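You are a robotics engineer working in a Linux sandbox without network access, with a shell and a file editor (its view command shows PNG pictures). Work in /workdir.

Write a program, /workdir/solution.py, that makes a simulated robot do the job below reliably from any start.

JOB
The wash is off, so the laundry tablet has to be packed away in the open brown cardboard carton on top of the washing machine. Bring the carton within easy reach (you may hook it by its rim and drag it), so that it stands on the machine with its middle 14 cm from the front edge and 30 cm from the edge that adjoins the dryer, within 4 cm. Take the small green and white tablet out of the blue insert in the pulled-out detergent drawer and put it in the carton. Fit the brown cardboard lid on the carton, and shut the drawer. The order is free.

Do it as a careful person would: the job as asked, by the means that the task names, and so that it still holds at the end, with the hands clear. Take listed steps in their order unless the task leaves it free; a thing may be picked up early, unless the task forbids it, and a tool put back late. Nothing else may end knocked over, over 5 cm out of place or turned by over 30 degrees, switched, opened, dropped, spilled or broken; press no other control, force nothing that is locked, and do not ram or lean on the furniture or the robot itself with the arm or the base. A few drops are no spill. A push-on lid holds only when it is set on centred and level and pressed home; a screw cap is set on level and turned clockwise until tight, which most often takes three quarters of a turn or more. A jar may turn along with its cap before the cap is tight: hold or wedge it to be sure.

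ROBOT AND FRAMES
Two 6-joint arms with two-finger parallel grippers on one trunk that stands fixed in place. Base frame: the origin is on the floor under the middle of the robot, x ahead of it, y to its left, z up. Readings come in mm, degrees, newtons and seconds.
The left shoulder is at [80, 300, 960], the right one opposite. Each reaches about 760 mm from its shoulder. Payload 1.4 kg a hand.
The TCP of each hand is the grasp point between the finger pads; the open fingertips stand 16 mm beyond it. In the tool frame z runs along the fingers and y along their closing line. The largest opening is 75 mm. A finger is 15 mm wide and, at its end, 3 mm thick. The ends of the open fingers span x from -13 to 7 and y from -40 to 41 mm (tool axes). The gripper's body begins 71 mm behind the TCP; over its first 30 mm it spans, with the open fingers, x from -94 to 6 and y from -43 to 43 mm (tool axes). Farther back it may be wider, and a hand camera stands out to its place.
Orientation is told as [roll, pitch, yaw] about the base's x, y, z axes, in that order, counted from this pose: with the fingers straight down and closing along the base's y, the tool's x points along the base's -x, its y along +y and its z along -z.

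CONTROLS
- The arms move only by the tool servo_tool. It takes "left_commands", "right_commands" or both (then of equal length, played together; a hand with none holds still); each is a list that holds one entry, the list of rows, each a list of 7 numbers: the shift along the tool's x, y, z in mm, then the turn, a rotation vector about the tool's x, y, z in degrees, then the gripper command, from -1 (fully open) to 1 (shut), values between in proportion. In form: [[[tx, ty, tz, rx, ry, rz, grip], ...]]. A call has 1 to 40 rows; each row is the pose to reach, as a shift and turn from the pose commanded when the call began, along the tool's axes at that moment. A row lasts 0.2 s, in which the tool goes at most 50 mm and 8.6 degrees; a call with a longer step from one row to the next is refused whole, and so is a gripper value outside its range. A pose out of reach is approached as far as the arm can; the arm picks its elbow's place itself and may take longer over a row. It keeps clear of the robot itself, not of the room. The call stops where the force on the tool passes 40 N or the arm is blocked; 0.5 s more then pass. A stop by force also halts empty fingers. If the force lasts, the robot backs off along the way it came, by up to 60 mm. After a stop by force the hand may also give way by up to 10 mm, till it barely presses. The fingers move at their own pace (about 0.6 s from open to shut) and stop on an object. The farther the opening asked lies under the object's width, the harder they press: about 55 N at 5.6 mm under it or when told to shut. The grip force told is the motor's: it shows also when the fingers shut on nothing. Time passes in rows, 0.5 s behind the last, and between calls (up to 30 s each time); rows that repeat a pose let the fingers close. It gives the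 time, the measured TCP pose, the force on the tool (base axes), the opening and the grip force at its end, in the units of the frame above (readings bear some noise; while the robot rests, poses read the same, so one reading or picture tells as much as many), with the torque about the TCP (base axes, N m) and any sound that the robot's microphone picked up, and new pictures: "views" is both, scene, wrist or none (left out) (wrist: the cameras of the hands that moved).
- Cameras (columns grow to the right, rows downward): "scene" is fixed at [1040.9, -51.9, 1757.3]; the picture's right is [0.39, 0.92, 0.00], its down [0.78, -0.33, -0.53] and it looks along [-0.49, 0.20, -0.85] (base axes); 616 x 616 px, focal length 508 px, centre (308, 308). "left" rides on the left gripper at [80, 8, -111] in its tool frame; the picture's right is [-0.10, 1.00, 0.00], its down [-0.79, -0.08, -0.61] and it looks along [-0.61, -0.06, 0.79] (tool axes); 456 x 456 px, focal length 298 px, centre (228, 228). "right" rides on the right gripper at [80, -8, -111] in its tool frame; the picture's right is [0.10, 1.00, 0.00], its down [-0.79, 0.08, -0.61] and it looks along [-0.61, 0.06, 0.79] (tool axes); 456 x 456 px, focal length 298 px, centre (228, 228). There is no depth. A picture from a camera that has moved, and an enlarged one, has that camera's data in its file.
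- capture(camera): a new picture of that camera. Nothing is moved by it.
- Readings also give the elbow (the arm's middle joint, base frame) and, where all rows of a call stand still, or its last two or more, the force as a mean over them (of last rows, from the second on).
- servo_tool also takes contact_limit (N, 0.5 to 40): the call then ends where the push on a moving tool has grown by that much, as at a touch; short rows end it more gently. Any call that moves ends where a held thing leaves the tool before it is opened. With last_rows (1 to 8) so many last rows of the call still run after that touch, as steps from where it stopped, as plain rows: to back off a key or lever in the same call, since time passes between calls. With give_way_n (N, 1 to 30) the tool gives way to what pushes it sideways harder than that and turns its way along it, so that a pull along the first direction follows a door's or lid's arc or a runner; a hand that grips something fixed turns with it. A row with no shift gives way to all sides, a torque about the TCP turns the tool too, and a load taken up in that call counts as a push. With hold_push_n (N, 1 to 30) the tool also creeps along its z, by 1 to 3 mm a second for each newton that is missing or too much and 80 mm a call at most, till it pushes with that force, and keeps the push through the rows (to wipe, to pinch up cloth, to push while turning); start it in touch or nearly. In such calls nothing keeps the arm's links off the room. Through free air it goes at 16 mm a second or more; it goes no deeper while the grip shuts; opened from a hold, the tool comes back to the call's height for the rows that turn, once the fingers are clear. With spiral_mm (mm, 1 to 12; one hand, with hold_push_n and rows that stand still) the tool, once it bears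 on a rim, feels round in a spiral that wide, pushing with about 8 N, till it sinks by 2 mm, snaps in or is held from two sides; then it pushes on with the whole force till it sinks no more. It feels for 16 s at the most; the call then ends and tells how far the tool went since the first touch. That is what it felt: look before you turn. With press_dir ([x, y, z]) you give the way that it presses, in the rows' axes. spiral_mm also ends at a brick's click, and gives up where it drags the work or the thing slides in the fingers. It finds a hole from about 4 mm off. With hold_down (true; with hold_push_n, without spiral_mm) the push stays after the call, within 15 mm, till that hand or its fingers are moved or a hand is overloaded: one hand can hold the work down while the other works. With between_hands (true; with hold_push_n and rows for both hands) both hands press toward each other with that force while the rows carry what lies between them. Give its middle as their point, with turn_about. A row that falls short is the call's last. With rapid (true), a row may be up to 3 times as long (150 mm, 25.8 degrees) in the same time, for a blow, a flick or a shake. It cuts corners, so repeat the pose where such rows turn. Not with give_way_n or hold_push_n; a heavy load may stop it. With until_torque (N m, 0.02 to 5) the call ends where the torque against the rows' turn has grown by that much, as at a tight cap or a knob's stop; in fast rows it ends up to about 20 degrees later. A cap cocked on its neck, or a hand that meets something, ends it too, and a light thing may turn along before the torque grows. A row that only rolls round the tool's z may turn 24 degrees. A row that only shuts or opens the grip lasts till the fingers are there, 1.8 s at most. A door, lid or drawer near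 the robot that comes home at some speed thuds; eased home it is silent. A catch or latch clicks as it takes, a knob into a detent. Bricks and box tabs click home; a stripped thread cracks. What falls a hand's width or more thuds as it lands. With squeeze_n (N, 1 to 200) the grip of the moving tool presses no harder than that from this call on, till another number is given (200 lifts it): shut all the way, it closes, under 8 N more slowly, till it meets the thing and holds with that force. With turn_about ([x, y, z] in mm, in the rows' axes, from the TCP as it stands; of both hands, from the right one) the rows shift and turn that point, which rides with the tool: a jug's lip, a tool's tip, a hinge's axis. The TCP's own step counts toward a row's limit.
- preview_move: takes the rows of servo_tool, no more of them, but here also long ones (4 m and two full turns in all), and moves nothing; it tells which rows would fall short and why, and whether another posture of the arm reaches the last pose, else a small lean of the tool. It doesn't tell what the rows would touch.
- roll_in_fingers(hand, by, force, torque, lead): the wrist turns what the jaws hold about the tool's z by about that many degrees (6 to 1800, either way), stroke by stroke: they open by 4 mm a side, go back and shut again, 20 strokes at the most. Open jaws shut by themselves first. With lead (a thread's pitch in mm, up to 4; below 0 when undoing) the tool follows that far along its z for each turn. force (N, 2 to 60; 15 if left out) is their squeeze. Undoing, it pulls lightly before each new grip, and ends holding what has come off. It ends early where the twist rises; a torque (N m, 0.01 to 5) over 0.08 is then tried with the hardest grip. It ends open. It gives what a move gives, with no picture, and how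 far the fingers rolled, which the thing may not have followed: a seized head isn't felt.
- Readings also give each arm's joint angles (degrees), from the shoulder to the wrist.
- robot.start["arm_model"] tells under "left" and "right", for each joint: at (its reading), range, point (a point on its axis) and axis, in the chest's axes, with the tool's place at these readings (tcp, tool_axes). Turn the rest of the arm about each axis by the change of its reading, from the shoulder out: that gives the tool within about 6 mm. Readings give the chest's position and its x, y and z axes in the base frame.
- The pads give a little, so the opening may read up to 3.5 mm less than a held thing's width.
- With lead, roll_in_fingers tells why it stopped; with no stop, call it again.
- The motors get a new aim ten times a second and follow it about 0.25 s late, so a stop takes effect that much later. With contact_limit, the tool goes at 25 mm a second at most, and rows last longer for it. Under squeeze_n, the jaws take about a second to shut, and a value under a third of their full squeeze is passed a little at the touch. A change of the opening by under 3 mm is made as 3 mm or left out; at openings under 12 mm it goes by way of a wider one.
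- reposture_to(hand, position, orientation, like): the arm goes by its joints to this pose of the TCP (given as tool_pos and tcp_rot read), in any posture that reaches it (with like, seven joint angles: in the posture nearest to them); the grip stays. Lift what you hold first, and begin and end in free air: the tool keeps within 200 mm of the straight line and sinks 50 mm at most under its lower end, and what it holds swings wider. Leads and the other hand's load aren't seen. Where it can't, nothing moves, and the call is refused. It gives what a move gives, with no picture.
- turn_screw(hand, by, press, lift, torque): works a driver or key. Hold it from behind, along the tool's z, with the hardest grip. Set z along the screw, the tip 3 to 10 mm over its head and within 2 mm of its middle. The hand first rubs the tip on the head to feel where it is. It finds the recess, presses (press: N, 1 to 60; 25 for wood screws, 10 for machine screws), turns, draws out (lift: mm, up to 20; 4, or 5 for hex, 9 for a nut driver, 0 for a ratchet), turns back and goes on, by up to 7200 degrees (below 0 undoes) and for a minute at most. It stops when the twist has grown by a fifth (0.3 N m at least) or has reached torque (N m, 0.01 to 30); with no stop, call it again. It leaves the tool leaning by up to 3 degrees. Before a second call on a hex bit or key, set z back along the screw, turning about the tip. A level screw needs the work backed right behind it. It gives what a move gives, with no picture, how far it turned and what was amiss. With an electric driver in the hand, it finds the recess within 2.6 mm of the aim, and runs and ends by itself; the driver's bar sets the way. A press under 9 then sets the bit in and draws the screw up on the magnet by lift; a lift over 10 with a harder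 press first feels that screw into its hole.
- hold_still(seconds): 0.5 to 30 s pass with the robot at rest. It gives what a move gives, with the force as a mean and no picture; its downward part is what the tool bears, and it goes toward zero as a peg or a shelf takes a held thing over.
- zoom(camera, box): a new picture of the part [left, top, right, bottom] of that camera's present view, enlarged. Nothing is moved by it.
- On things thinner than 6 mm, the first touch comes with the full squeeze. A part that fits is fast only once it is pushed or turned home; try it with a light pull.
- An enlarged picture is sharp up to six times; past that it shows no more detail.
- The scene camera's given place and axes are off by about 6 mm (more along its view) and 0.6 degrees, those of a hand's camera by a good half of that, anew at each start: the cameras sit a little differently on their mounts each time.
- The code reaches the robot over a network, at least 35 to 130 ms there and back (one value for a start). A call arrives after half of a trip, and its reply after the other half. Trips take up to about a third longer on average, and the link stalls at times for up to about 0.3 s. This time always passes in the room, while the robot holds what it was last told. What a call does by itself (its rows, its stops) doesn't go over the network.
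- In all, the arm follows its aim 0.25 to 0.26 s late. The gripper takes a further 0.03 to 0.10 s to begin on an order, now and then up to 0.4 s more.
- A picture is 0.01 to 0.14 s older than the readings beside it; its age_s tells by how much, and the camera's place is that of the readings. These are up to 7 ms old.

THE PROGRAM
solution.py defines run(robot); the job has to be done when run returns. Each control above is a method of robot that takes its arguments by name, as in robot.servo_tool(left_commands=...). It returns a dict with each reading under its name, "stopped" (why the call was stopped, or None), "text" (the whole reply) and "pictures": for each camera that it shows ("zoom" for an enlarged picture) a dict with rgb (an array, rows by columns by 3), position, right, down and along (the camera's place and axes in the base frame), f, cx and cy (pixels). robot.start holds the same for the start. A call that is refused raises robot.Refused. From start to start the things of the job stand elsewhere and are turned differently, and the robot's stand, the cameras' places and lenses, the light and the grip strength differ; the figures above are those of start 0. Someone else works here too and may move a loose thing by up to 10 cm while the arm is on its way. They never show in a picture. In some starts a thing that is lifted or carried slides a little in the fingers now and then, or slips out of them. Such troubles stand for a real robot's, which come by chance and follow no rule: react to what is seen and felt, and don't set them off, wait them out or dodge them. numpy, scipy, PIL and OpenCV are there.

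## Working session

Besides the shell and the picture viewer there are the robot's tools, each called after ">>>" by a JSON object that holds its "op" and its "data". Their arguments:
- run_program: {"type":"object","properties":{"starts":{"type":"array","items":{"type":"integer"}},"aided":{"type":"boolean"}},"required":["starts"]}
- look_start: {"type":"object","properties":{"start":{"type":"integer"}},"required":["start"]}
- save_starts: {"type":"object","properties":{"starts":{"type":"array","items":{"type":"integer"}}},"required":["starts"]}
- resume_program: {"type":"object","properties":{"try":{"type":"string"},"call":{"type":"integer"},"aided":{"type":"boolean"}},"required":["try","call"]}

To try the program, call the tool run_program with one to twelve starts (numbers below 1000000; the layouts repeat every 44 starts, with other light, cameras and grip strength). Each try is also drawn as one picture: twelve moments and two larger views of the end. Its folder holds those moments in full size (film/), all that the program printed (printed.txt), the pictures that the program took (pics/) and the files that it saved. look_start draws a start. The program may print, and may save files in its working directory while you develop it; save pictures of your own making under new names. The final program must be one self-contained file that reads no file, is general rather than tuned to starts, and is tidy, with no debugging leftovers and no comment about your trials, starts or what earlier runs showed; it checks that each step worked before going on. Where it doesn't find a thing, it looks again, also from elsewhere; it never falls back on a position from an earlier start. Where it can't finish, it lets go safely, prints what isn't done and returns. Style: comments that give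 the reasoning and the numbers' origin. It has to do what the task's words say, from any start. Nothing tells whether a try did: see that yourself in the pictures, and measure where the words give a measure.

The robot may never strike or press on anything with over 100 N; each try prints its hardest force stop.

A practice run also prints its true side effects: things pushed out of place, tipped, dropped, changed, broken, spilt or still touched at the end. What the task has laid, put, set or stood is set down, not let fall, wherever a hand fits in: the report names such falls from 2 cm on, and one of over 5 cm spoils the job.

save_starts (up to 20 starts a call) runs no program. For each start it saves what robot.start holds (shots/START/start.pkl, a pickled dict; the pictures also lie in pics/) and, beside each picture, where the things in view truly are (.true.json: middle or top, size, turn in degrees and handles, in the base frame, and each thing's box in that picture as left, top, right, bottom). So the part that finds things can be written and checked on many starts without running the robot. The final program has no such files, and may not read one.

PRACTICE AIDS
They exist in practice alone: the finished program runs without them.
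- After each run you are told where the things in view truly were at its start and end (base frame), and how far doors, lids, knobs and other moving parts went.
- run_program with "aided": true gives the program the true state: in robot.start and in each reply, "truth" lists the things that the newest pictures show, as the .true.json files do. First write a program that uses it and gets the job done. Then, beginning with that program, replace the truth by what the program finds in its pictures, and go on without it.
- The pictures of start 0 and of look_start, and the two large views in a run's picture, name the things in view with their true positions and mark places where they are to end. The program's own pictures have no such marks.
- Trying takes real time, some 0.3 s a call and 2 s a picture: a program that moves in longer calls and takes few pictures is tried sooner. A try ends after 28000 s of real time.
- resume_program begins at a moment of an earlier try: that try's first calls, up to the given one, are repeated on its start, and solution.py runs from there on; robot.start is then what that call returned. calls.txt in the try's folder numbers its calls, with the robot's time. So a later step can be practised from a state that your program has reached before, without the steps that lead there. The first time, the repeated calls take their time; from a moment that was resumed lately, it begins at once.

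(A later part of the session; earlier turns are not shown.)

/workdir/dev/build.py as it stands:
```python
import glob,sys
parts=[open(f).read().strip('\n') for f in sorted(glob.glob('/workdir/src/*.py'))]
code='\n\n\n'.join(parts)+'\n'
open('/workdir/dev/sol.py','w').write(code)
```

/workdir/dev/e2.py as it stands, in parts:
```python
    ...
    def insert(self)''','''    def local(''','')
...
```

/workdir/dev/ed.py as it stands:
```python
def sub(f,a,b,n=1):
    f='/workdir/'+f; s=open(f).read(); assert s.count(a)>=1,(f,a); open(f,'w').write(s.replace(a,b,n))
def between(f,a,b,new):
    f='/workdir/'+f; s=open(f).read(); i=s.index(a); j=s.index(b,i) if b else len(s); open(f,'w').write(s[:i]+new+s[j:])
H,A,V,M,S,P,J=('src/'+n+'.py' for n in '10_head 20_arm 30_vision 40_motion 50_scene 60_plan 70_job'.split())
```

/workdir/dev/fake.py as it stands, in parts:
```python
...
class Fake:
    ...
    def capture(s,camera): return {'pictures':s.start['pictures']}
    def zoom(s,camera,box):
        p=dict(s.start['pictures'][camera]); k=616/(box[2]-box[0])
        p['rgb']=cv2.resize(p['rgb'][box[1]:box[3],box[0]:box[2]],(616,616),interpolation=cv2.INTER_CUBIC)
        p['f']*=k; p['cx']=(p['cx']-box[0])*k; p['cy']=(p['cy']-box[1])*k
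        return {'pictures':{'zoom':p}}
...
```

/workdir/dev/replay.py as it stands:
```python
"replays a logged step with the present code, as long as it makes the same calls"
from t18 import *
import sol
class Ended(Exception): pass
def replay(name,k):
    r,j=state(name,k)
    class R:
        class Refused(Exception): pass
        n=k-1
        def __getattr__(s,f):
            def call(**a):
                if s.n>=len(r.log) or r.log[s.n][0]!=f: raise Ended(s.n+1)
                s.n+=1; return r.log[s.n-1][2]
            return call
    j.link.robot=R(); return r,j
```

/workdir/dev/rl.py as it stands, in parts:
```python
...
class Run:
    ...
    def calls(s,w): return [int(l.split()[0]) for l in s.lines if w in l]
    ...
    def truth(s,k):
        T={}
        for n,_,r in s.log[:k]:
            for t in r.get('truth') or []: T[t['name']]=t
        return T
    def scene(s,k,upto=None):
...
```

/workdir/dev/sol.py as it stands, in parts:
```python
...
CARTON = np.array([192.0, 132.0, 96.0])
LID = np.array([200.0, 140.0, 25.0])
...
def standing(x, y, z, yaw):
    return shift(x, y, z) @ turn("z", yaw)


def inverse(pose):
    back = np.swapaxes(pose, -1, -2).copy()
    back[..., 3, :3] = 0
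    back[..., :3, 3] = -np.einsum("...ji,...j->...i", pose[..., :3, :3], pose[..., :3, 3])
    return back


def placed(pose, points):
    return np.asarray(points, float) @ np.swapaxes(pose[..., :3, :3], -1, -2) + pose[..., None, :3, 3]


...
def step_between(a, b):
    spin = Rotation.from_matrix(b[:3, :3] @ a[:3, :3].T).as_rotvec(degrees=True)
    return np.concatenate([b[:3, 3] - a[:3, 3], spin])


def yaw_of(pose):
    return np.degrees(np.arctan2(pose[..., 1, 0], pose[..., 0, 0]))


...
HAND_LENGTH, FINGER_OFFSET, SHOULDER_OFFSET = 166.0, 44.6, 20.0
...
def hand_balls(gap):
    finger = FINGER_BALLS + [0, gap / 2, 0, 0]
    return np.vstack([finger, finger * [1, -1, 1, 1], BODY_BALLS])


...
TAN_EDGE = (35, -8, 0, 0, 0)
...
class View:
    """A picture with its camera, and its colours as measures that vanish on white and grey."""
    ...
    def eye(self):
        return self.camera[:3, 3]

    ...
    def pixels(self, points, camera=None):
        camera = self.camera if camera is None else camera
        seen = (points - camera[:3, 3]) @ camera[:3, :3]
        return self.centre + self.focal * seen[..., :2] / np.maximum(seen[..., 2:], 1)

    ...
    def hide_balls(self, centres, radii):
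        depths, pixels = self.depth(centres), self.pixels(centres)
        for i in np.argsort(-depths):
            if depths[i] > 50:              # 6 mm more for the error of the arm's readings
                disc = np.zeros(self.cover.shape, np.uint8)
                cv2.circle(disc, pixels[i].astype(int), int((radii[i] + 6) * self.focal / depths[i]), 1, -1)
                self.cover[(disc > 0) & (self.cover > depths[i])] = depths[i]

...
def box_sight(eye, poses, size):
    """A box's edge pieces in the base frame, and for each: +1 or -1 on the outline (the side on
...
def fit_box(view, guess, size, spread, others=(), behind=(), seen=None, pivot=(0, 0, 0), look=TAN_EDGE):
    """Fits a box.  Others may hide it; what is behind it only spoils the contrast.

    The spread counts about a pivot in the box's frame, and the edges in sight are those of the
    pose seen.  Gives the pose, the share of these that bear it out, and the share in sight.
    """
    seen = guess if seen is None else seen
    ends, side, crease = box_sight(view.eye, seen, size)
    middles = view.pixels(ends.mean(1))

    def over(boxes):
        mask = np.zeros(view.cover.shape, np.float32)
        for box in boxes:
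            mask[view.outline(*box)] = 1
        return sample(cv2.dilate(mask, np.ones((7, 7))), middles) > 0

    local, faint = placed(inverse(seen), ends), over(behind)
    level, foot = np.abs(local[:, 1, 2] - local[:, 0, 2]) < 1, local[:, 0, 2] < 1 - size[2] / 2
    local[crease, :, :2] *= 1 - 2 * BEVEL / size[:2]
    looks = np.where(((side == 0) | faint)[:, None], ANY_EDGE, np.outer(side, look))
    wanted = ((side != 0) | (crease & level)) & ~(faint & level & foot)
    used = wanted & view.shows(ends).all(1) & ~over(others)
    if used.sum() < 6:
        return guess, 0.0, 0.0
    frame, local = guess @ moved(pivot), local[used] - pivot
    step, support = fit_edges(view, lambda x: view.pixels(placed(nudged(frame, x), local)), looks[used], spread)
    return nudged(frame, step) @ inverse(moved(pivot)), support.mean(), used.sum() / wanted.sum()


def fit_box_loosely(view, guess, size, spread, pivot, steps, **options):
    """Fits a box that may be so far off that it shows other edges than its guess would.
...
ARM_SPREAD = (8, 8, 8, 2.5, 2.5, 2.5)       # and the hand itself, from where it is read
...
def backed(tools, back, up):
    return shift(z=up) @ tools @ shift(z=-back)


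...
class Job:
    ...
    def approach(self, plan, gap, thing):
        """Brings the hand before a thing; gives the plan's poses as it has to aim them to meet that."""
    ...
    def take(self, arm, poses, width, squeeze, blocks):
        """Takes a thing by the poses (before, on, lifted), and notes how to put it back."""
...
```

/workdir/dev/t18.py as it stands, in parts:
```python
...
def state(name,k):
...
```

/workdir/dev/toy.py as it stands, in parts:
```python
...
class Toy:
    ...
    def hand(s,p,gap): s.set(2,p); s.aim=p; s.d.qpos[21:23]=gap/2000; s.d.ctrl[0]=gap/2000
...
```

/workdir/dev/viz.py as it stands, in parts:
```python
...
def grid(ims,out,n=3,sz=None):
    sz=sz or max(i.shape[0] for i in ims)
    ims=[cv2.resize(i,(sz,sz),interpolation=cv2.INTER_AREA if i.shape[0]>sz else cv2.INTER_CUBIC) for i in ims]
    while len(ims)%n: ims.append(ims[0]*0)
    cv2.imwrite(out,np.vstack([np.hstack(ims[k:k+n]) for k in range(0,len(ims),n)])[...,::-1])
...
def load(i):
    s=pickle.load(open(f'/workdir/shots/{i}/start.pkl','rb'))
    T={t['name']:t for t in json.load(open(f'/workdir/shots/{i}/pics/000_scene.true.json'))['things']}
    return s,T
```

```bash
cd /workdir/dev; cat > t23.py <<'EOF'
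from replay import *
import cv2
ims=[]
for k0,k in ((123,127),(158,162),(244,248)):
    r,j=state('028_start77',k0); pic=r.pic(k); v=View(pic); im=np.ascontiguousarray(pic['rgb']).copy()
    rd=next(x for n,_,x in r.log[:k][::-1] if n=='servo_tool'); j.link.readings=rd; arm=j.arms['right']
    balls=hand_balls(arm.opening); v.hide_balls(placed(arm.pose,balls[:,:3]),balls[:,3]-3)
    pose=j.scene.lid
    pivot = placed(inverse(pose) @ arm.pose, [[0, 0, -HAND_LENGTH / 2]])[0]
    steps = 11 * np.array([(0, 0), (1, 0), (-1, 0), (0, 1), (0, -1)]) @ v.camera[:3, :2].T
    seen,sup=fit_box_loosely(v,pose,LID,ARM_SPREAD,pivot,steps,behind=[(j.scene.carton,CARTON)])
    print(k,sup,'about hand',step_between(arm.pose,seen@inverse(pose)@arm.pose).round(1), 'share',fit_box(v,seen,LID,ARM_SPREAD)[2])
    for p,col in ((pose,(255,0,0)),(seen,(0,255,0))):
        e,_,_=box_sight(v.eye,p,LID)
        for a,b in v.pixels(e): cv2.line(im,tuple(np.int32(a)),tuple(np.int32(b)),col,1)
    ims.append(im)
viz.grid(ims,'/workdir/dev/v.png',3)
EOF
OMP_NUM_THREADS=1 python3 t23.py
```

```text
127 0.9964269392177424 about hand [-19.2  10.2  -3.7   3.6   2.3  -3.3] share 0.4745762711864407
162 1.0 about hand [-17.4   7.9  -6.6   3.1   2.1  -3. ] share 0.4745762711864407
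248 0.9898003992261394 about hand [ 0.4 -2.6  6.4  3.   3.7  0.2] share 0.5423728813559322
```

View /workdir/dev/v.png

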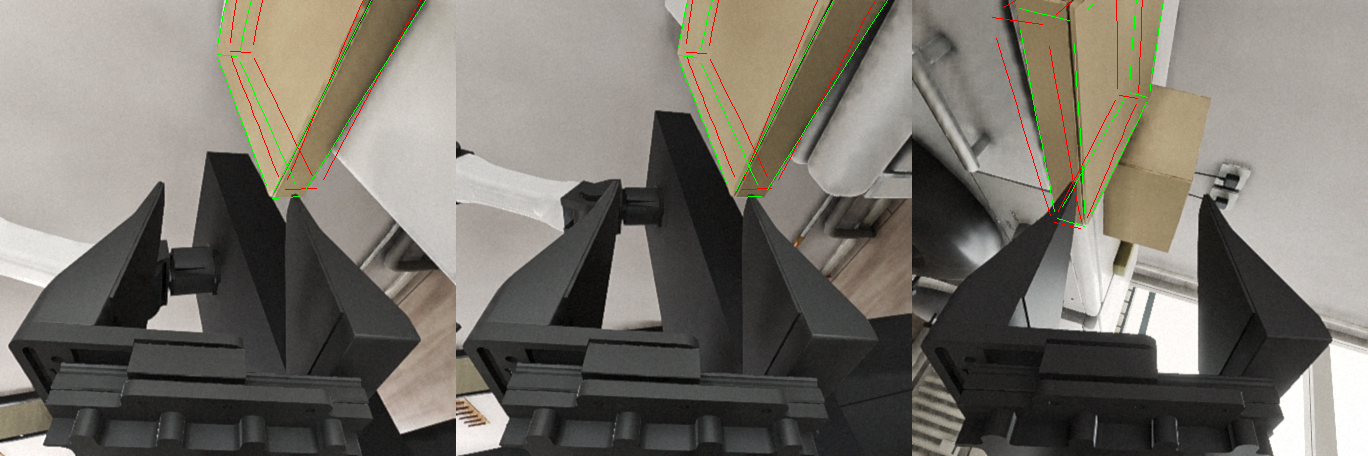

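```bash
cd /workdir; cp solution.py dev/solution_wrap.py; cat > solution.py <<'EOF'
import pickle,numpy as np
def show(r,tag):
    t=[x for x in r.get('truth') or [] if x['name']=='keepsake box lid']
    print(tag,r['time_s'],r['right_tool_pos'],r['right_tcp_rot'],r['right_finger_gap'],r['right_grip_force'],r['stopped'],[(x['centre'],x['yaw'],x.get('tilt')) for x in t])
def run(robot):
    log=pickle.load(open('/workdir/runs/028_start77/log.pkl','rb'))
    rows=log[257][1]['right_commands'][0]
    print(len(rows),np.round(rows[:9],1).tolist())
    for i in range(3):
        show(robot.servo_tool(right_commands=[[[0,0,0,0,0,0,1]]*20],views='scene'),'still')
    show(robot.servo_tool(right_commands=[rows[:9]],views='scene'),'move')
    show(robot.servo_tool(right_commands=[[[0,0,0,0,0,0,1]]*10],views='scene'),'still')
EOF
```

```text
(no output)
```

>>> {"op": "resume_program", "data": {"try": "028_start77", "call": 257, "aided": true}}

```text
start 77: the program ran to its end; ended at 408 s after 5 calls; force stops 0; side effects: cufflink box lid is still touched; picture: runs/029_start77/film.png
truly, at the start (base frame, mm): keepsake box middle [676.0, 278.0, 898.0], turned 102.0 degrees; washing machine top top [590.0, 260.0, 850.0], turned -90.0 degrees; laundry tablet middle [404.0, -58.0, 754.0], turned -90.0 degrees; keepsake box lid middle [479.0, 400.0, 862.0], turned -101.0 degrees; washing machine detergent drawer middle [404.0, -83.0, 763.0], slid to 170.0 (shut 0.0, open 170.0); detergent insert middle [404.0, -58.0, 766.0], turned 0.0 degrees; washing machine programme dial middle [582.0, 19.0, 779.0], turned to 0.0 degrees (shut 0.0, open 300.0)
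truly, at the end (base frame, mm): keepsake box middle [606.0, 183.0, 898.0], turned 97.0 degrees; washing machine top top [590.0, 260.0, 850.0], turned -90.0 degrees; keepsake box lid middle [490.0, 47.0, 956.0], turned 172.0 degrees; washing machine detergent drawer middle [404.0, 87.0, 763.0], slid to -0.0 (shut 0.0, open 170.0); washing machine programme dial middle [582.0, 19.0, 779.0], turned to 0.0 degrees (shut 0.0, open 300.0); washing machine start key middle [777.0, 27.0, 775.0], slid to -0.0 (shut 0.0, open 2.0); laundry soap bar middle [834.0, 160.0, 864.0], turned -90.0 degrees; washing machine power key middle [832.0, 27.0, 775.0], slid to -0.0 (shut 0.0, open 2.0)
truly, parts that move: washing machine detergent drawer slides from 0 (shut) to 170 (open) mm: 170 at the start, -0 to 170 on the way, -0 at the end; washing machine programme dial turns from 0 (shut) to 300 (open) degrees: 0 at the start, 0 to 0 on the way, 0 at the end; washing machine start key slides from 0 (shut) to 2 (open) mm: -0 at the start, -0 to -0 on the way, -0 at the end; washing machine power key slides from 0 (shut) to 2 (open) mm: -0 at the start, -0 to -0 on the way, -0 at the end; washing machine door turns from 0 (shut) to 125 (open) degrees: 0 at the start, 0 to 0 on the way, 0 at the end
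14 [[0.3, 22.7, -5.1, -2.2, -0.5, -2.4, 1.0], [1.6, 45.1, -11.1, -4.5, -1.0, -4.8, 1.0], [3.9, 67.2, -18.0, -6.7, -1.6, -7.3, 1.0], [3.9, 67.2, -18.0, -6.7, -1.6, -7.3, 1.0], [-13.6, 74.1, -4.5, -7.9, -1.8, -7.1, 1.0], [-30.7, 79.4, 8.9, -9.1, -2.0, -6.9, 1.0], [-47.4, 83.2, 21.9, -10.3, -2.1, -6.7, 1.0], [-63.5, 85.5, 34.6, -11.5, -2.3, -6.5, 1.0], [-78.9, 86.3, 46.8, -12.8, -2.4, -6.3, 1.0]]
still 393.4 [389.2, -2.0, 956.1] [77.7, 0.1, -19.8] 24.2 17.2 None [([397.0, 92.0, 923.0], -94.0, 14)]
still 398.0 [389.2, -2.0, 956.1] [77.7, 0.1, -19.8] 24.2 18.1 None [([397.0, 92.0, 923.0], -94.0, 14)]
still 402.7 [389.2, -2.0, 956.1] [77.7, 0.1, -19.8] 24.2 17.3 None [([397.0, 92.0, 923.0], -94.0, 14)]
move 405.1 [477.7, 34.1, 1057.6] [93.6, -7.7, -20.3] 5.3 15.0 None [([483.0, 45.0, 951.0], 133.0, 92)]
still 407.8 [478.0, 34.8, 1063.4] [93.9, -5.8, -20.0] 2.4 24.8 None [([490.0, 47.0, 956.0], 172.0, 91)]
```

```bash
cd /workdir; cat > solution.py <<'EOF'
import pickle,numpy as np,sys
sys.path.insert(0,'/workdir/dev')
from sol import *
def show(r,tag):
    t=[x for x in r.get('truth') or [] if x['name'].startswith('keepsake box')]
    print(tag,r['time_s'],r['right_tool_pos'],r['right_tcp_rot'],r['right_finger_gap'],r['right_grip_force'],r['stopped'],[(x['centre'],x['yaw'],x.get('tilt')) for x in t])
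def mat(row):
    m=np.eye(4); m[:3,3]=row[:3]; m[:3,:3]=Rotation.from_rotvec(row[3:6],degrees=True).as_matrix(); return m
def run(robot):
    log=pickle.load(open('/workdir/runs/028_start77/log.pkl','rb'))
    rows=log[257][1]['right_commands'][0]; at=np.eye(4)
    for row in rows[:8]:
        s=inverse(at)@mat(row); at=mat(row)
        show(robot.servo_tool(right_commands=[[[*s[:3,3],*Rotation.from_matrix(s[:3,:3]).as_rotvec(degrees=True),1]]],views='scene'),'row')
EOF
```

```text
(no output)
```

>>> {"op": "resume_program", "data": {"try": "028_start77", "call": 257, "aided": true}}

```text
start 77: the program ran to its end; ended at 398 s after 8 calls; force stops 0; side effects: cufflink box lid is still touched; picture: runs/030_start77/film.png
truly, at the start (base frame, mm): keepsake box middle [676.0, 278.0, 898.0], turned 102.0 degrees; washing machine top top [590.0, 260.0, 850.0], turned -90.0 degrees; laundry tablet middle [404.0, -58.0, 754.0], turned -90.0 degrees; keepsake box lid middle [479.0, 400.0, 862.0], turned -101.0 degrees; washing machine detergent drawer middle [404.0, -83.0, 763.0], slid to 170.0 (shut 0.0, open 170.0); detergent insert middle [404.0, -58.0, 766.0], turned 0.0 degrees; washing machine programme dial middle [582.0, 19.0, 779.0], turned to 0.0 degrees (shut 0.0, open 300.0)
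truly, at the end (base frame, mm): keepsake box middle [592.0, 181.0, 898.0], turned 91.0 degrees; washing machine top top [590.0, 260.0, 850.0], turned -90.0 degrees; keepsake box lid middle [459.0, 69.0, 949.0], turned -83.0 degrees; washing machine detergent drawer middle [404.0, 87.0, 763.0], slid to -0.0 (shut 0.0, open 170.0); washing machine programme dial middle [582.0, 19.0, 779.0], turned to 0.0 degrees (shut 0.0, open 300.0); washing machine start key middle [777.0, 27.0, 775.0], slid to -0.0 (shut 0.0, open 2.0); laundry soap bar middle [834.0, 160.0, 864.0], turned -90.0 degrees
truly, parts that move: washing machine detergent drawer slides from 0 (shut) to 170 (open) mm: 170 at the start, -0 to 170 on the way, -0 at the end; washing machine programme dial turns from 0 (shut) to 300 (open) degrees: 0 at the start, 0 to 0 on the way, 0 at the end; washing machine start key slides from 0 (shut) to 2 (open) mm: -0 at the start, -0 to -0 on the way, -0 at the end
row 389.5 [389.2, -3.0, 979.8] [80.0, -2.4, -19.9] 24.2 17.5 None [([576.0, 181.0, 898.0], 84.0, 0), ([398.0, 92.0, 949.0], -95.0, 13)]
row 390.5 [387.0, -2.5, 1004.4] [82.5, -5.2, -20.0] 25.2 0.1 None [([576.0, 181.0, 898.0], 84.0, 0), ([404.0, 75.0, 927.0], -99.0, 42)]
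row 392.0 [383.4, -3.5, 1031.7] [85.3, -7.8, -20.1] 19.2 16.9 None [([576.0, 181.0, 898.0], 84.0, 0), ([405.0, 64.0, 945.0], -106.0, 51)]
row 393.1 [383.3, -3.4, 1033.3] [85.6, -7.8, -20.1] 19.0 16.3 None [([576.0, 181.0, 898.0], 84.0, 0), ([405.0, 63.0, 946.0], -106.0, 52)]
row 394.0 [402.4, 4.9, 1041.1] [87.1, -7.6, -20.4] 17.3 15.7 None [([576.0, 181.0, 898.0], 84.0, 0), ([419.0, 66.0, 949.0], -103.0, 57)]
row 395.5 [422.5, 13.1, 1046.8] [88.5, -7.1, -19.9] 16.1 17.0 None [([580.0, 180.0, 898.0], 85.0, 0), ([431.0, 69.0, 950.0], -97.0, 62)]
row 396.8 [441.2, 21.2, 1050.3] [90.0, -6.8, -20.1] 14.6 17.4 None [([586.0, 180.0, 898.0], 88.0, 0), ([445.0, 69.0, 950.0], -92.0, 67)]
row 398.1 [460.1, 28.7, 1051.0] [91.2, -6.6, -20.3] 13.4 17.1 None [([592.0, 181.0, 898.0], 91.0, 0), ([459.0, 69.0, 949.0], -83.0, 71)]
```

```bash
cd /workdir; cat > solution.py <<'EOF'
import pickle,numpy as np,sys
def run(robot):
    out=[robot.start,robot.capture(camera='right'),robot.zoom(camera='scene',box=[130,250,330,450])]
    pickle.dump([{k:v for k,v in o.items()} for o in out],open('shots.pkl','wb'))
EOF
```

```text
(no output)
```

>>> {"op": "resume_program", "data": {"try": "028_start77", "call": 132, "aided": true}}

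```text
start 77: the program ran to its end; ended at 190 s after 2 calls; force stops 0; side effects: none; picture: runs/031_start77/film.png
truly, at the start (base frame, mm): keepsake box middle [676.0, 278.0, 898.0], turned 102.0 degrees; washing machine top top [590.0, 260.0, 850.0], turned -90.0 degrees; laundry tablet middle [404.0, -58.0, 754.0], turned -90.0 degrees; keepsake box lid middle [479.0, 400.0, 862.0], turned -101.0 degrees; washing machine detergent drawer middle [404.0, -83.0, 763.0], slid to 170.0 (shut 0.0, open 170.0); detergent insert middle [404.0, -58.0, 766.0], turned 0.0 degrees; washing machine programme dial middle [582.0, 19.0, 779.0], turned to 0.0 degrees (shut 0.0, open 300.0)
truly, at the end (base frame, mm): keepsake box middle [567.0, 184.0, 898.0], turned 41.0 degrees; keepsake box lid middle [349.0, 282.0, 862.0], turned -100.0 degrees; washing machine detergent drawer middle [404.0, 87.0, 763.0], slid to -0.0 (shut 0.0, open 170.0); washing machine programme dial middle [582.0, 19.0, 779.0], turned to 0.0 degrees (shut 0.0, open 300.0)
truly, parts that move: washing machine detergent drawer slides from 0 (shut) to 170 (open) mm: 170 at the start, -0 to 170 on the way, -0 at the end; washing machine programme dial turns from 0 (shut) to 300 (open) degrees: 0 at the start, 0 to 0 on the way, 0 at the end; washing machine start key slides from 0 (shut) to 2 (open) mm: -0 at the start, -0 to -0 on the way, -0 at the end; washing machine power key slides from 0 (shut) to 2 (open) mm: -0 at the start, -0 to -0 on the way, -0 at the end; washing machine door turns from 0 (shut) to 125 (open) degrees: 0 at the start, 0 to 0 on the way, 0 at the end
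```

```bash
cd /workdir/dev; cp solution_wrap.py ../solution.py; cat > t24.py <<'EOF'
from replay import *
import cv2
S=pickle.load(open('/workdir/runs/031_start77/shots.pkl','rb'))
r,j=state('028_start77',123); j.link.readings=S[0]; arm=j.arms['right']
a=S[1]['pictures']['right']; b=S[2]['pictures']['zoom']
ims=[]
for pic,err in ((a,np.zeros(6)),(b,j.scene.camera_error)):
    v=View(pic,err); im=np.ascontiguousarray(pic['rgb']).copy()
    e,_,_=box_sight(v.eye,j.scene.lid,LID)
    for p,q in v.pixels(e): cv2.line(im,tuple(np.int32(p)),tuple(np.int32(q)),(255,0,0),1)
    for p in v.pixels(placed(arm.pose,[[0,31,16],[0,-31,16],[80,-8,-111]])): cv2.circle(im,tuple(np.int32(p)),3,(0,255,0),1)
    ims.append(im)
viz.grid(ims,'/workdir/dev/v.png',2,616)
EOF
OMP_NUM_THREADS=1 python3 t24.py
```

```text
(no output)
```

View /workdir/dev/v.png

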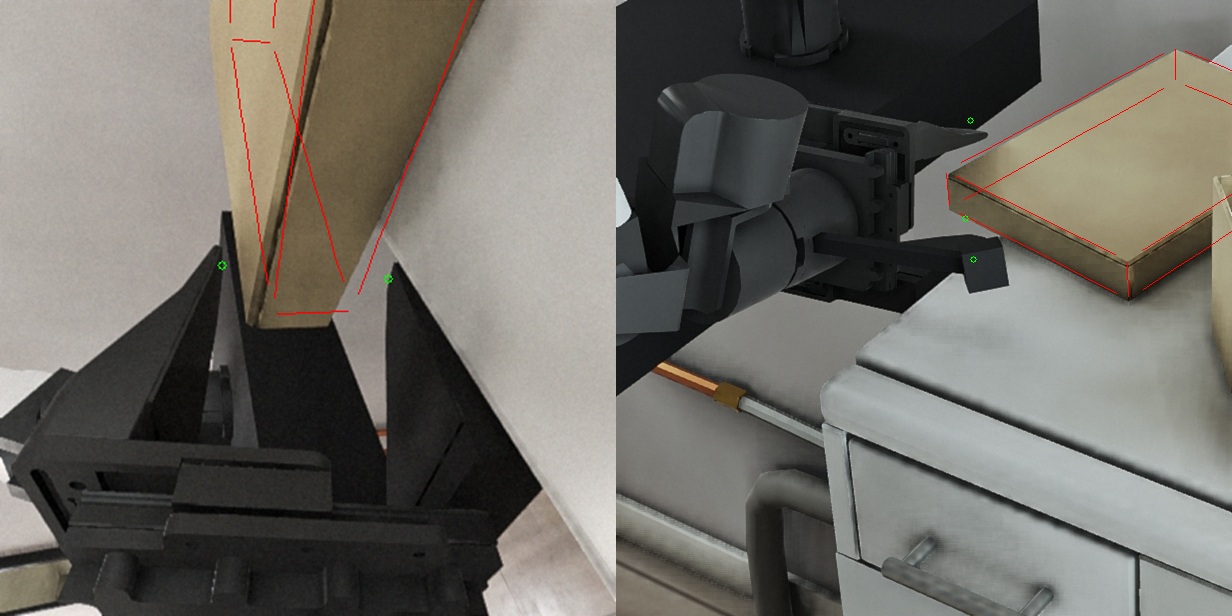

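```bash
cd /workdir/dev; cat >> t24.py <<'EOF'
def fit(pic,arm,pose,spread,steps=11,draw=True):
    v=View(pic); balls=hand_balls(arm.opening); v.hide_balls(placed(arm.pose,balls[:,:3]),balls[:,3]-3)
    pivot = placed(inverse(pose) @ arm.pose, [[0, 0, -HAND_LENGTH / 2]])[0]
    st = steps * np.array([(0, 0), (1, 0), (-1, 0), (0, 1), (0, -1)]) @ v.camera[:3, :2].T
    seen,sup=fit_box_loosely(v,pose,LID,spread,pivot,st,behind=[(j.scene.carton,CARTON)])
    print(round(sup,2),step_between(arm.pose,seen@inverse(pose)@arm.pose).round(1))
    im=cv2.resize(np.ascontiguousarray(pic['rgb']),None,fx=3,fy=3,interpolation=cv2.INTER_CUBIC)
    e,side,cr=box_sight(v.eye,seen,LID)
    for (p,q),s in zip(v.pixels(e)*3,side): cv2.line(im,tuple(np.int32(p)),tuple(np.int32(q)),(0,255,0) if s else (255,0,0),1)
    return im
true=standing(349,282,862.5,-100)
print(j.scene.lid[:3,3],yaw_of(j.scene.lid),r.truth(125)['keepsake box lid']['centre'],r.truth(125)['keepsake box lid']['yaw'])
i1=fit(a,arm,j.scene.lid,ARM_SPREAD)
j.link.readings=r.log[125][2]
for sp in ((4,4,4,3,3,3),(6,6,6,2.5,2.5,2.5),(20,20,20,5,5,5),ARM_SPREAD): i2=fit(r.pic(127),arm,j.scene.lid,sp)
viz.grid([i1[:900,400:1300],i2[:900,468:]],'/workdir/dev/v.png',2,760)
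EOF
OMP_NUM_THREADS=1 python3 t24.py; sed -n '/^def box_sight/,/^def fit_box(/p;/^def fit_edges/,/^def /p' ../src/30_vision.py
```

```text
[347.46 285.55 862.5 ] 79.9093754630786 [349.0, 282.0, 862.0] -100.0
0.97 [-2.9 -2.4  9.1  2.   4.7 -0.6]
0.97 [-4.9 -0.6  4.9  2.2  3.8 -1.2]
0.99 [-17.    8.9  -2.9   3.5   2.7  -2.9]
0.98 [-23.9  12.5  -5.    3.7   1.4  -4.2]
1.0 [-19.2  10.2  -3.7   3.6   2.3  -3.3]
def box_sight(eye, poses, size):
    """A box's edge pieces in the base frame, and for each: +1 or -1 on the outline (the side on
    which the box lies in the picture), else 0; and whether it is a crease between two seen faces."""
    ends, faces = box_edges(size, np.clip(norm(poses[..., :3, 3] - eye).mean() / 15, 12, 30))
    sight = placed(inverse(poses), [eye]) - ends[:, 0]
    seen = np.einsum("...ni,nki->...nk", sight, faces) > 0
    world = placed(poses, ends.reshape(-1, 3)).reshape(poses.shape[:-2] + ends.shape)
    return world, seen[..., 0] * 1 - seen[..., 1] * 1, seen.all(-1)


def edge_normals(ends):
    along = ends[..., 1, :] - ends[..., 0, :]
    return np.stack([-along[..., 1], along[..., 0]], -1) / (norm(along)[..., None] + 1e-9)


def edge_strength(view, ends, looks, offsets):
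    """For each piece (pixel ends), how well the picture shows its kind of edge at each offset."""
    along = ends[:, :1] + (ends[:, 1:] - ends[:, :1]) * np.linspace(0, 1, 9)[:, None]
    spots = along[:, :, None] + edge_normals(ends)[:, None, None] * offsets[:, None]
    tan, blue, bright = (np.nan_to_num(2 * gaussian_filter1d(sample(image, spots).mean(1), 1.8, order=1))
                         for image in (view.tan, view.blue, view.bright))
    steps = np.stack([tan, blue, bright, np.abs(bright), np.abs(tan)], -1)
    return np.maximum(np.einsum("nok,nk->no", steps, looks), 0)


def fit_edges(view, project, looks, spread):
def fit_edges(view, project, looks, spread):
    """Finds the parameters that lay a model's edge pieces on the picture's edges.
    """Finds the parameters that lay a model's edge pieces on the picture's edges.


    project gives the pieces' pixel ends for some parameters, and spread is how far from zero
    project gives the pieces' pixel ends for some parameters, and spread is how far from zero
    each parameter may well be.  Random draws find the right valley and ever narrower weighted
    each parameter may well be.  Random draws find the right valley and ever narrower weighted
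    least squares its bottom.  Gives the parameters and how well each piece is borne out (0 to 1).
    least squares its bottom.  Gives the parameters and how well each piece is borne out (0 to 1).
    """
    """
    spread = np.asarray(spread, float)
    spread = np.asarray(spread, float)
    unit, best = np.eye(len(spread)), np.zeros(len(spread))
    unit, best = np.eye(len(spread)), np.zeros(len(spread))
    draws = np.random.default_rng(0).normal(size=(3000, len(spread))) * np.linspace(0, 1.3, 3000)[:, None]
    draws = np.random.default_rng(0).normal(size=(3000, len(spread))) * np.linspace(0, 1.3, 3000)[:, None]
    for coarse in (True, False, False):
    for coarse in (True, False, False):
        ends = project(best * spread)
        ends = project(best * spread)
        normals = edge_normals(ends)
        normals = edge_normals(ends)
        slopes = np.stack([100 * ((project((best + 0.01 * e) * spread) - ends).mean(1) * normals).sum(1)
        slopes = np.stack([100 * ((project((best + 0.01 * e) * spread) - ends).mean(1) * normals).sum(1)
                           for e in unit], 1)
                           for e in unit], 1)
        reach = np.clip(2.5 * norm(slopes).max(), 5, 70) if coarse else 5
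        reach = np.clip(2.5 * norm(slopes).max(), 5, 70) if coarse else 5
        offsets = np.arange(-reach - 3, reach + 3, 0.5)
        offsets = np.arange(-reach - 3, reach + 3, 0.5)
        strength = edge_strength(view, ends, looks, offsets)
        strength = edge_strength(view, ends, looks, offsets)
        before, after = np.roll(strength, 1, 1), np.roll(strength, -1, 1)
        before, after = np.roll(strength, 1, 1), np.roll(strength, -1, 1)
        peak = (strength >= before) & (strength > after) & (strength > 0.25) & (np.abs(offsets) < reach + 1)
        peak = (strength >= before) & (strength > after) & (strength > 0.25) & (np.abs(offsets) < reach + 1)
        place = offsets + peak * 0.25 * (before - after) / np.minimum(before + after - 2 * strength, -1e-9)
        place = offsets + peak * 0.25 * (before - after) / np.minimum(before + after - 2 * strength, -1e-9)
        worth = peak * strength / (0.6 + strength)
        worth = peak * strength / (0.6 + strength)
        keep = np.argsort(-worth, 1)[:, :6]
        keep = np.argsort(-worth, 1)[:, :6]
        place, worth = np.take_along_axis(place, keep, 1), np.take_along_axis(worth, keep, 1)
        place, worth = np.take_along_axis(place, keep, 1), np.take_along_axis(worth, keep, 1)


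        def pull(steps, width):
        def pull(steps, width):
            miss = place - (steps @ slopes.T)[..., None]
            miss = place - (steps @ slopes.T)[..., None]
            return worth * np.exp(-0.5 * (miss / width) ** 2)
            return worth * np.exp(-0.5 * (miss / width) ** 2)


        def merit(steps, width):
        def merit(steps, width):
            return pull(steps, width).max(-1).sum(-1) - 0.5 * ((best + steps) ** 2).sum(-1)
            return pull(steps, width).max(-1).sum(-1) - 0.5 * ((best + steps) ** 2).sum(-1)


        widest = max(reach / 8, 1.5)
        widest = max(reach / 8, 1.5)
        steps = draws[np.argsort(-merit(draws, widest))[:25]] if coarse else 0 * draws[:1]
        steps = draws[np.argsort(-merit(draws, widest))[:25]] if coarse else 0 * draws[:1]
        for width in np.geomspace(widest, 0.9, 12 if coarse else 4):
        for width in np.geomspace(widest, 0.9, 12 if coarse else 4):
            weights = pull(steps, width)
            weights = pull(steps, width)
            total = weights.sum(-1)
            total = weights.sum(-1)
            aim = (weights * place).sum(-1) / (total + 1e-9)
            aim = (weights * place).sum(-1) / (total + 1e-9)
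            trust = total / (total + 0.2) / (0.6 * width) ** 2
            trust = total / (total + 0.2) / (0.6 * width) ** 2
            steps = np.linalg.solve(np.einsum("sn,ni,nj->sij", trust, slopes, slopes) + unit,
            steps = np.linalg.solve(np.einsum("sn,ni,nj->sij", trust, slopes, slopes) + unit,
                                    ((trust * aim) @ slopes - best)[..., None])[..., 0]
                                    ((trust * aim) @ slopes - best)[..., None])[..., 0]
        step = steps[np.argmax(merit(steps, 1.2))]
        step = steps[np.argmax(merit(steps, 1.2))]
        support = pull(step, 1.5).max(-1)
        support = pull(step, 1.5).max(-1)
        best = best + step
        best = best + step
    return best * spread, np.minimum(support / 0.45, 1)
    return best * spread, np.minimum(support / 0.45, 1)




def fit_box(view, guess, size, spread, others=(), behind=(), seen=None, pivot=(0, 0, 0), look=TAN_EDGE):
def fit_box(view, guess, size, spread, others=(), behind=(), seen=None, pivot=(0, 0, 0), look=TAN_EDGE):
```

View /workdir/dev/v.png

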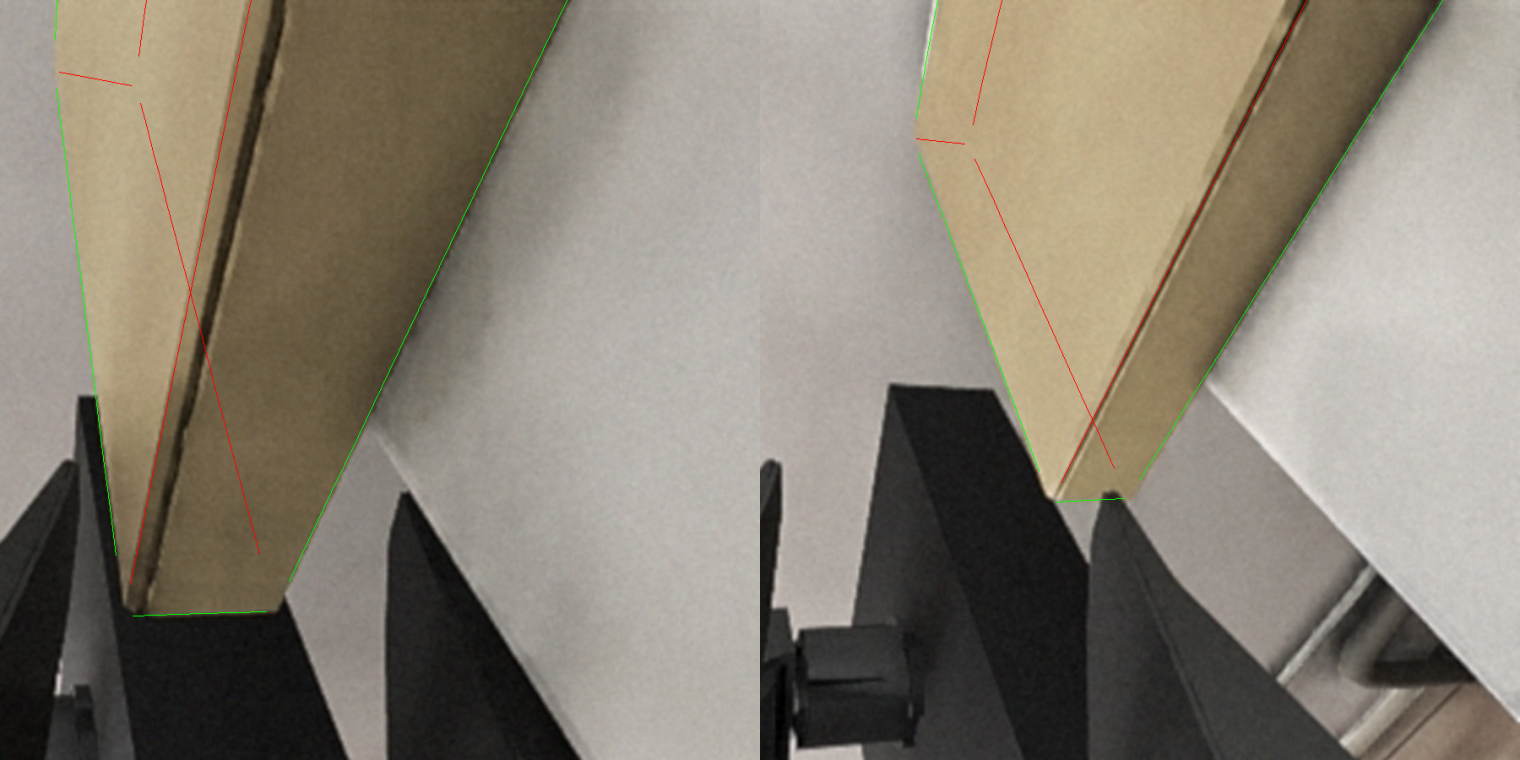

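```bash
cd /workdir/dev; cat > e1.py <<'EOF'
from ed import *
sub(V,"seen=None, pivot=(0, 0, 0), look=TAN_EDGE):","seen=None, pivot=(0, 0, 0), look=TAN_EDGE, creases=True):")
sub(V,"((side != 0) | (crease & level))","((side != 0) | (crease & level & creases))")
EOF
python3 e1.py; python3 build.py; cat > t25.py <<'EOF'
from replay import *
import os
for d in sorted(glob.glob('/workdir/runs/02[5-8]_*')):
    name=os.path.basename(d)
    r=Run(name)
    for k in r.calls('put_lid_on.approach.hand_view'):
        r_,j=state(name,k); pic=r.pic(k); hand=r.log[k-1][1]['camera']
        j.link.readings=next(x for n,_,x in r.log[:k][::-1] if n=='servo_tool'); arm=j.arms[hand]; pose=j.scene.lid
        v=View(pic); balls=hand_balls(arm.opening); v.hide_balls(placed(arm.pose,balls[:,:3]),balls[:,3]-3)
        pivot = placed(inverse(pose) @ arm.pose, [[0, 0, -HAND_LENGTH / 2]])[0]
        st = 11 * np.array([(0, 0), (1, 0), (-1, 0), (0, 1), (0, -1)]) @ v.camera[:3, :2].T
        pt=(backed(arm.pose,-50,-50))[:3,3]; out=[]
        for cr in (True,False):
            seen,sup=fit_box_loosely(v,pose,LID,ARM_SPREAD,pivot,st,behind=[(j.scene.carton,CARTON)],creases=cr)
            E=seen@inverse(pose); out.append(f"{sup:.2f} {(placed(E,[pt])[0]-pt).round().astype(int)} {step_between(np.eye(4),E)[3:].round().astype(int)}")
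        g=next((i for i in r.calls('put_lid_on.take.grip') if i>k),None); z=''
        if g:
            x=r.log[g-1][2]; z=f"gap {x[hand+'_finger_gap']}"
            m=next((i for i in r.calls('put_lid_on.measure_held') if k<i<k+14),None)
            if m:
                j.link.readings=next(x for n,_,x in r.log[:m][::-1] if n=='servo_tool'); t=r.truth(m)['keepsake box lid']
                dd=np.array(t['centre'])-arm.pose[:3,3]; z+=f" zfix {-(dd[2]+np.tan(np.radians(t['tilt']))*np.hypot(*dd[:2])*np.cos(0)):.0f}"
        print(name[2:],k,hand[0],' | '.join(out),z,flush=True)
EOF
OMP_NUM_THREADS=1 python3 t25.py
```

```text
5_start13 197 r 0.82 [-16   5  16] [6 1 2] | 0.89 [-15   2  17] [5 1 2] gap 27.8 zfix 10
5_start14 136 l 1.00 [ 1 -5 -4] [-3  4 -2] | 1.00 [-6 -4 -2] [-3  5 -2] gap 27.2 zfix -3
5_start3 541 r 1.00 [-20  14  12] [4 2 0] | 1.00 [-12   1  14] [3 1 0] 
6_start21 133 l 0.97 [-4 -3  0] [0 0 0] | 1.00 [-3 -3  0] [0 0 0] gap 27.2 zfix -13
6_start3 114 r 0.98 [-14   6  15] [ 4  1 -1] | 0.99 [-11   1  18] [4 2 0] gap 28.2 zfix 5
6_start38 188 r 1.00 [  7   0 -23] [-1  1 -1] | 1.00 [ 10  -4 -19] [-2  2 -1] gap 26.4 zfix -17
6_start5 147 l 1.00 [ 8 -7  8] [-3 -2  1] | 1.00 [ 3 -7 10] [-3 -2  1] gap 31.0 zfix 16
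7_start46 127 r 0.97 [  2   1 -10] [1 2 0] | 1.00 [ 0  0 -9] [1 3 0] gap 24.6 zfix -5
7_start53 146 r 1.00 [-6 22  8] [ 2 -3 -1] | 1.00 [-3 12 13] [ 1 -3  0] gap 25.9 zfix 7
7_start53 193 r 1.00 [-8 21  7] [ 3 -4 -1] | 1.00 [-2 10 13] [ 1 -3  0] gap 25.2 zfix 3
7_start53 218 r 1.00 [-8 22  7] [ 3 -4 -1] | 1.00 [-2 11 13] [ 1 -3  0] gap 25.2 zfix 5
7_start53 244 r 1.00 [-9 22  8] [ 3 -4 -1] | 1.00 [-2 11 14] [ 1 -3  0] gap 25.2 zfix 3
7_start59 145 l 0.95 [-14   0  17] [-2 -4  0] | 0.94 [-13   2  18] [-1 -4 -1] gap 25.2 zfix 19
7_start59 217 l 0.98 [-13   1  18] [-2 -4 -1] | 0.99 [-12   2  20] [-1 -4 -1] gap 25.3 zfix 18
7_start60 121 r 1.00 [ 9  5 -7] [0 1 1] | 1.00 [11  0 -3] [-2 -1  0] gap 26.4 zfix -5
7_start62 131 r 0.95 [-18   6  24] [6 1 0] | 1.00 [-17   5  25] [5 1 0] gap 28.6 zfix 24
7_start68 138 r 0.96 [-16   5  14] [ 4 -1  0] | 0.98 [-16   5  15] [ 3 -1  0] gap 29.4 zfix 20
7_start73 146 l 0.97 [ 2 -4 -1] [-3 -2  1] | 1.00 [ 0 -4  1] [-3 -2  1] gap 26.9 zfix 2
7_start77 121 r 1.00 [-18  13   1] [ 4  2 -3] | 1.00 [-6 -1  9] [ 2  4 -1] gap 0.0
7_start77 173 r 1.00 [-19  12  -1] [ 3  2 -3] | 1.00 [-6 -2  8] [ 2  4 -1] gap 62.4
7_start77 206 r 0.99 [-21  12  -2] [ 3  1 -4] | 1.00 [-5 -2  6] [ 1  3 -1] gap 62.4
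7_start77 225 r 1.00 [-22  12  -2] [ 3  1 -4] | 1.00 [-5 -2  7] [ 1  3 -1] gap 62.4
7_start77 278 r 0.99 [10  7  3] [4 3 1] | 0.99 [-5  1  8] [3 3 0] gap 30.2 zfix 8
7_start85 140 r 1.00 [-11  27  15] [ 4 -6 -1] | 1.00 [-4 11 22] [ 3 -6  1] gap 29.0 zfix 21
7_start85 195 r 0.96 [-6 15 19] [ 3 -6  0] | 1.00 [-3 11 21] [ 3 -6  1] gap 28.7 zfix 24
8_start103 119 l 1.00 [-13  -3  16] [-1 -4 -2] | 1.00 [-12  -4  17] [-1 -3 -2] gap 25.2 zfix 19
8_start50 149 r 1.00 [-5 13 -9] [ 2  1 -2] | 1.00 [ 2  1 -1] [ 0  1 -1] gap 24.9 zfix -2
8_start53 140 r 1.00 [-10  17   6] [ 3 -4 -1] | 1.00 [-1  6 13] [ 1 -3  0] gap 24.1 zfix 8
8_start71 126 l 0.83 [ 6 30 -4] [1 1 1] | 0.78 [ 3 29 -2] [1 2 1] gap 27.0 zfix -11
8_start74 112 r 0.97 [-18  12  21] [ 4 -2  2] | 0.96 [-15   8  23] [ 4 -2  2] gap 28.4 zfix 2
8_start77 127 r 1.00 [-19  14   0] [ 4  2 -3] | 1.00 [-6  0  8] [ 2  4 -1] gap 0.0
8_start77 162 r 1.00 [-17  11  -4] [ 3  2 -3] | 1.00 [-6  0  4] [ 2  3 -1] gap 0.0
8_start77 193 r 0.99 [-20  12  -2] [ 3  2 -4] | 1.00 [-5 -2  8] [ 1  4 -1] gap 0.0
8_start77 248 r 0.99 [-4  1  8] [3 4 0] | 0.97 [-5 -1  9] [3 3 1] gap 29.0 zfix 10
```

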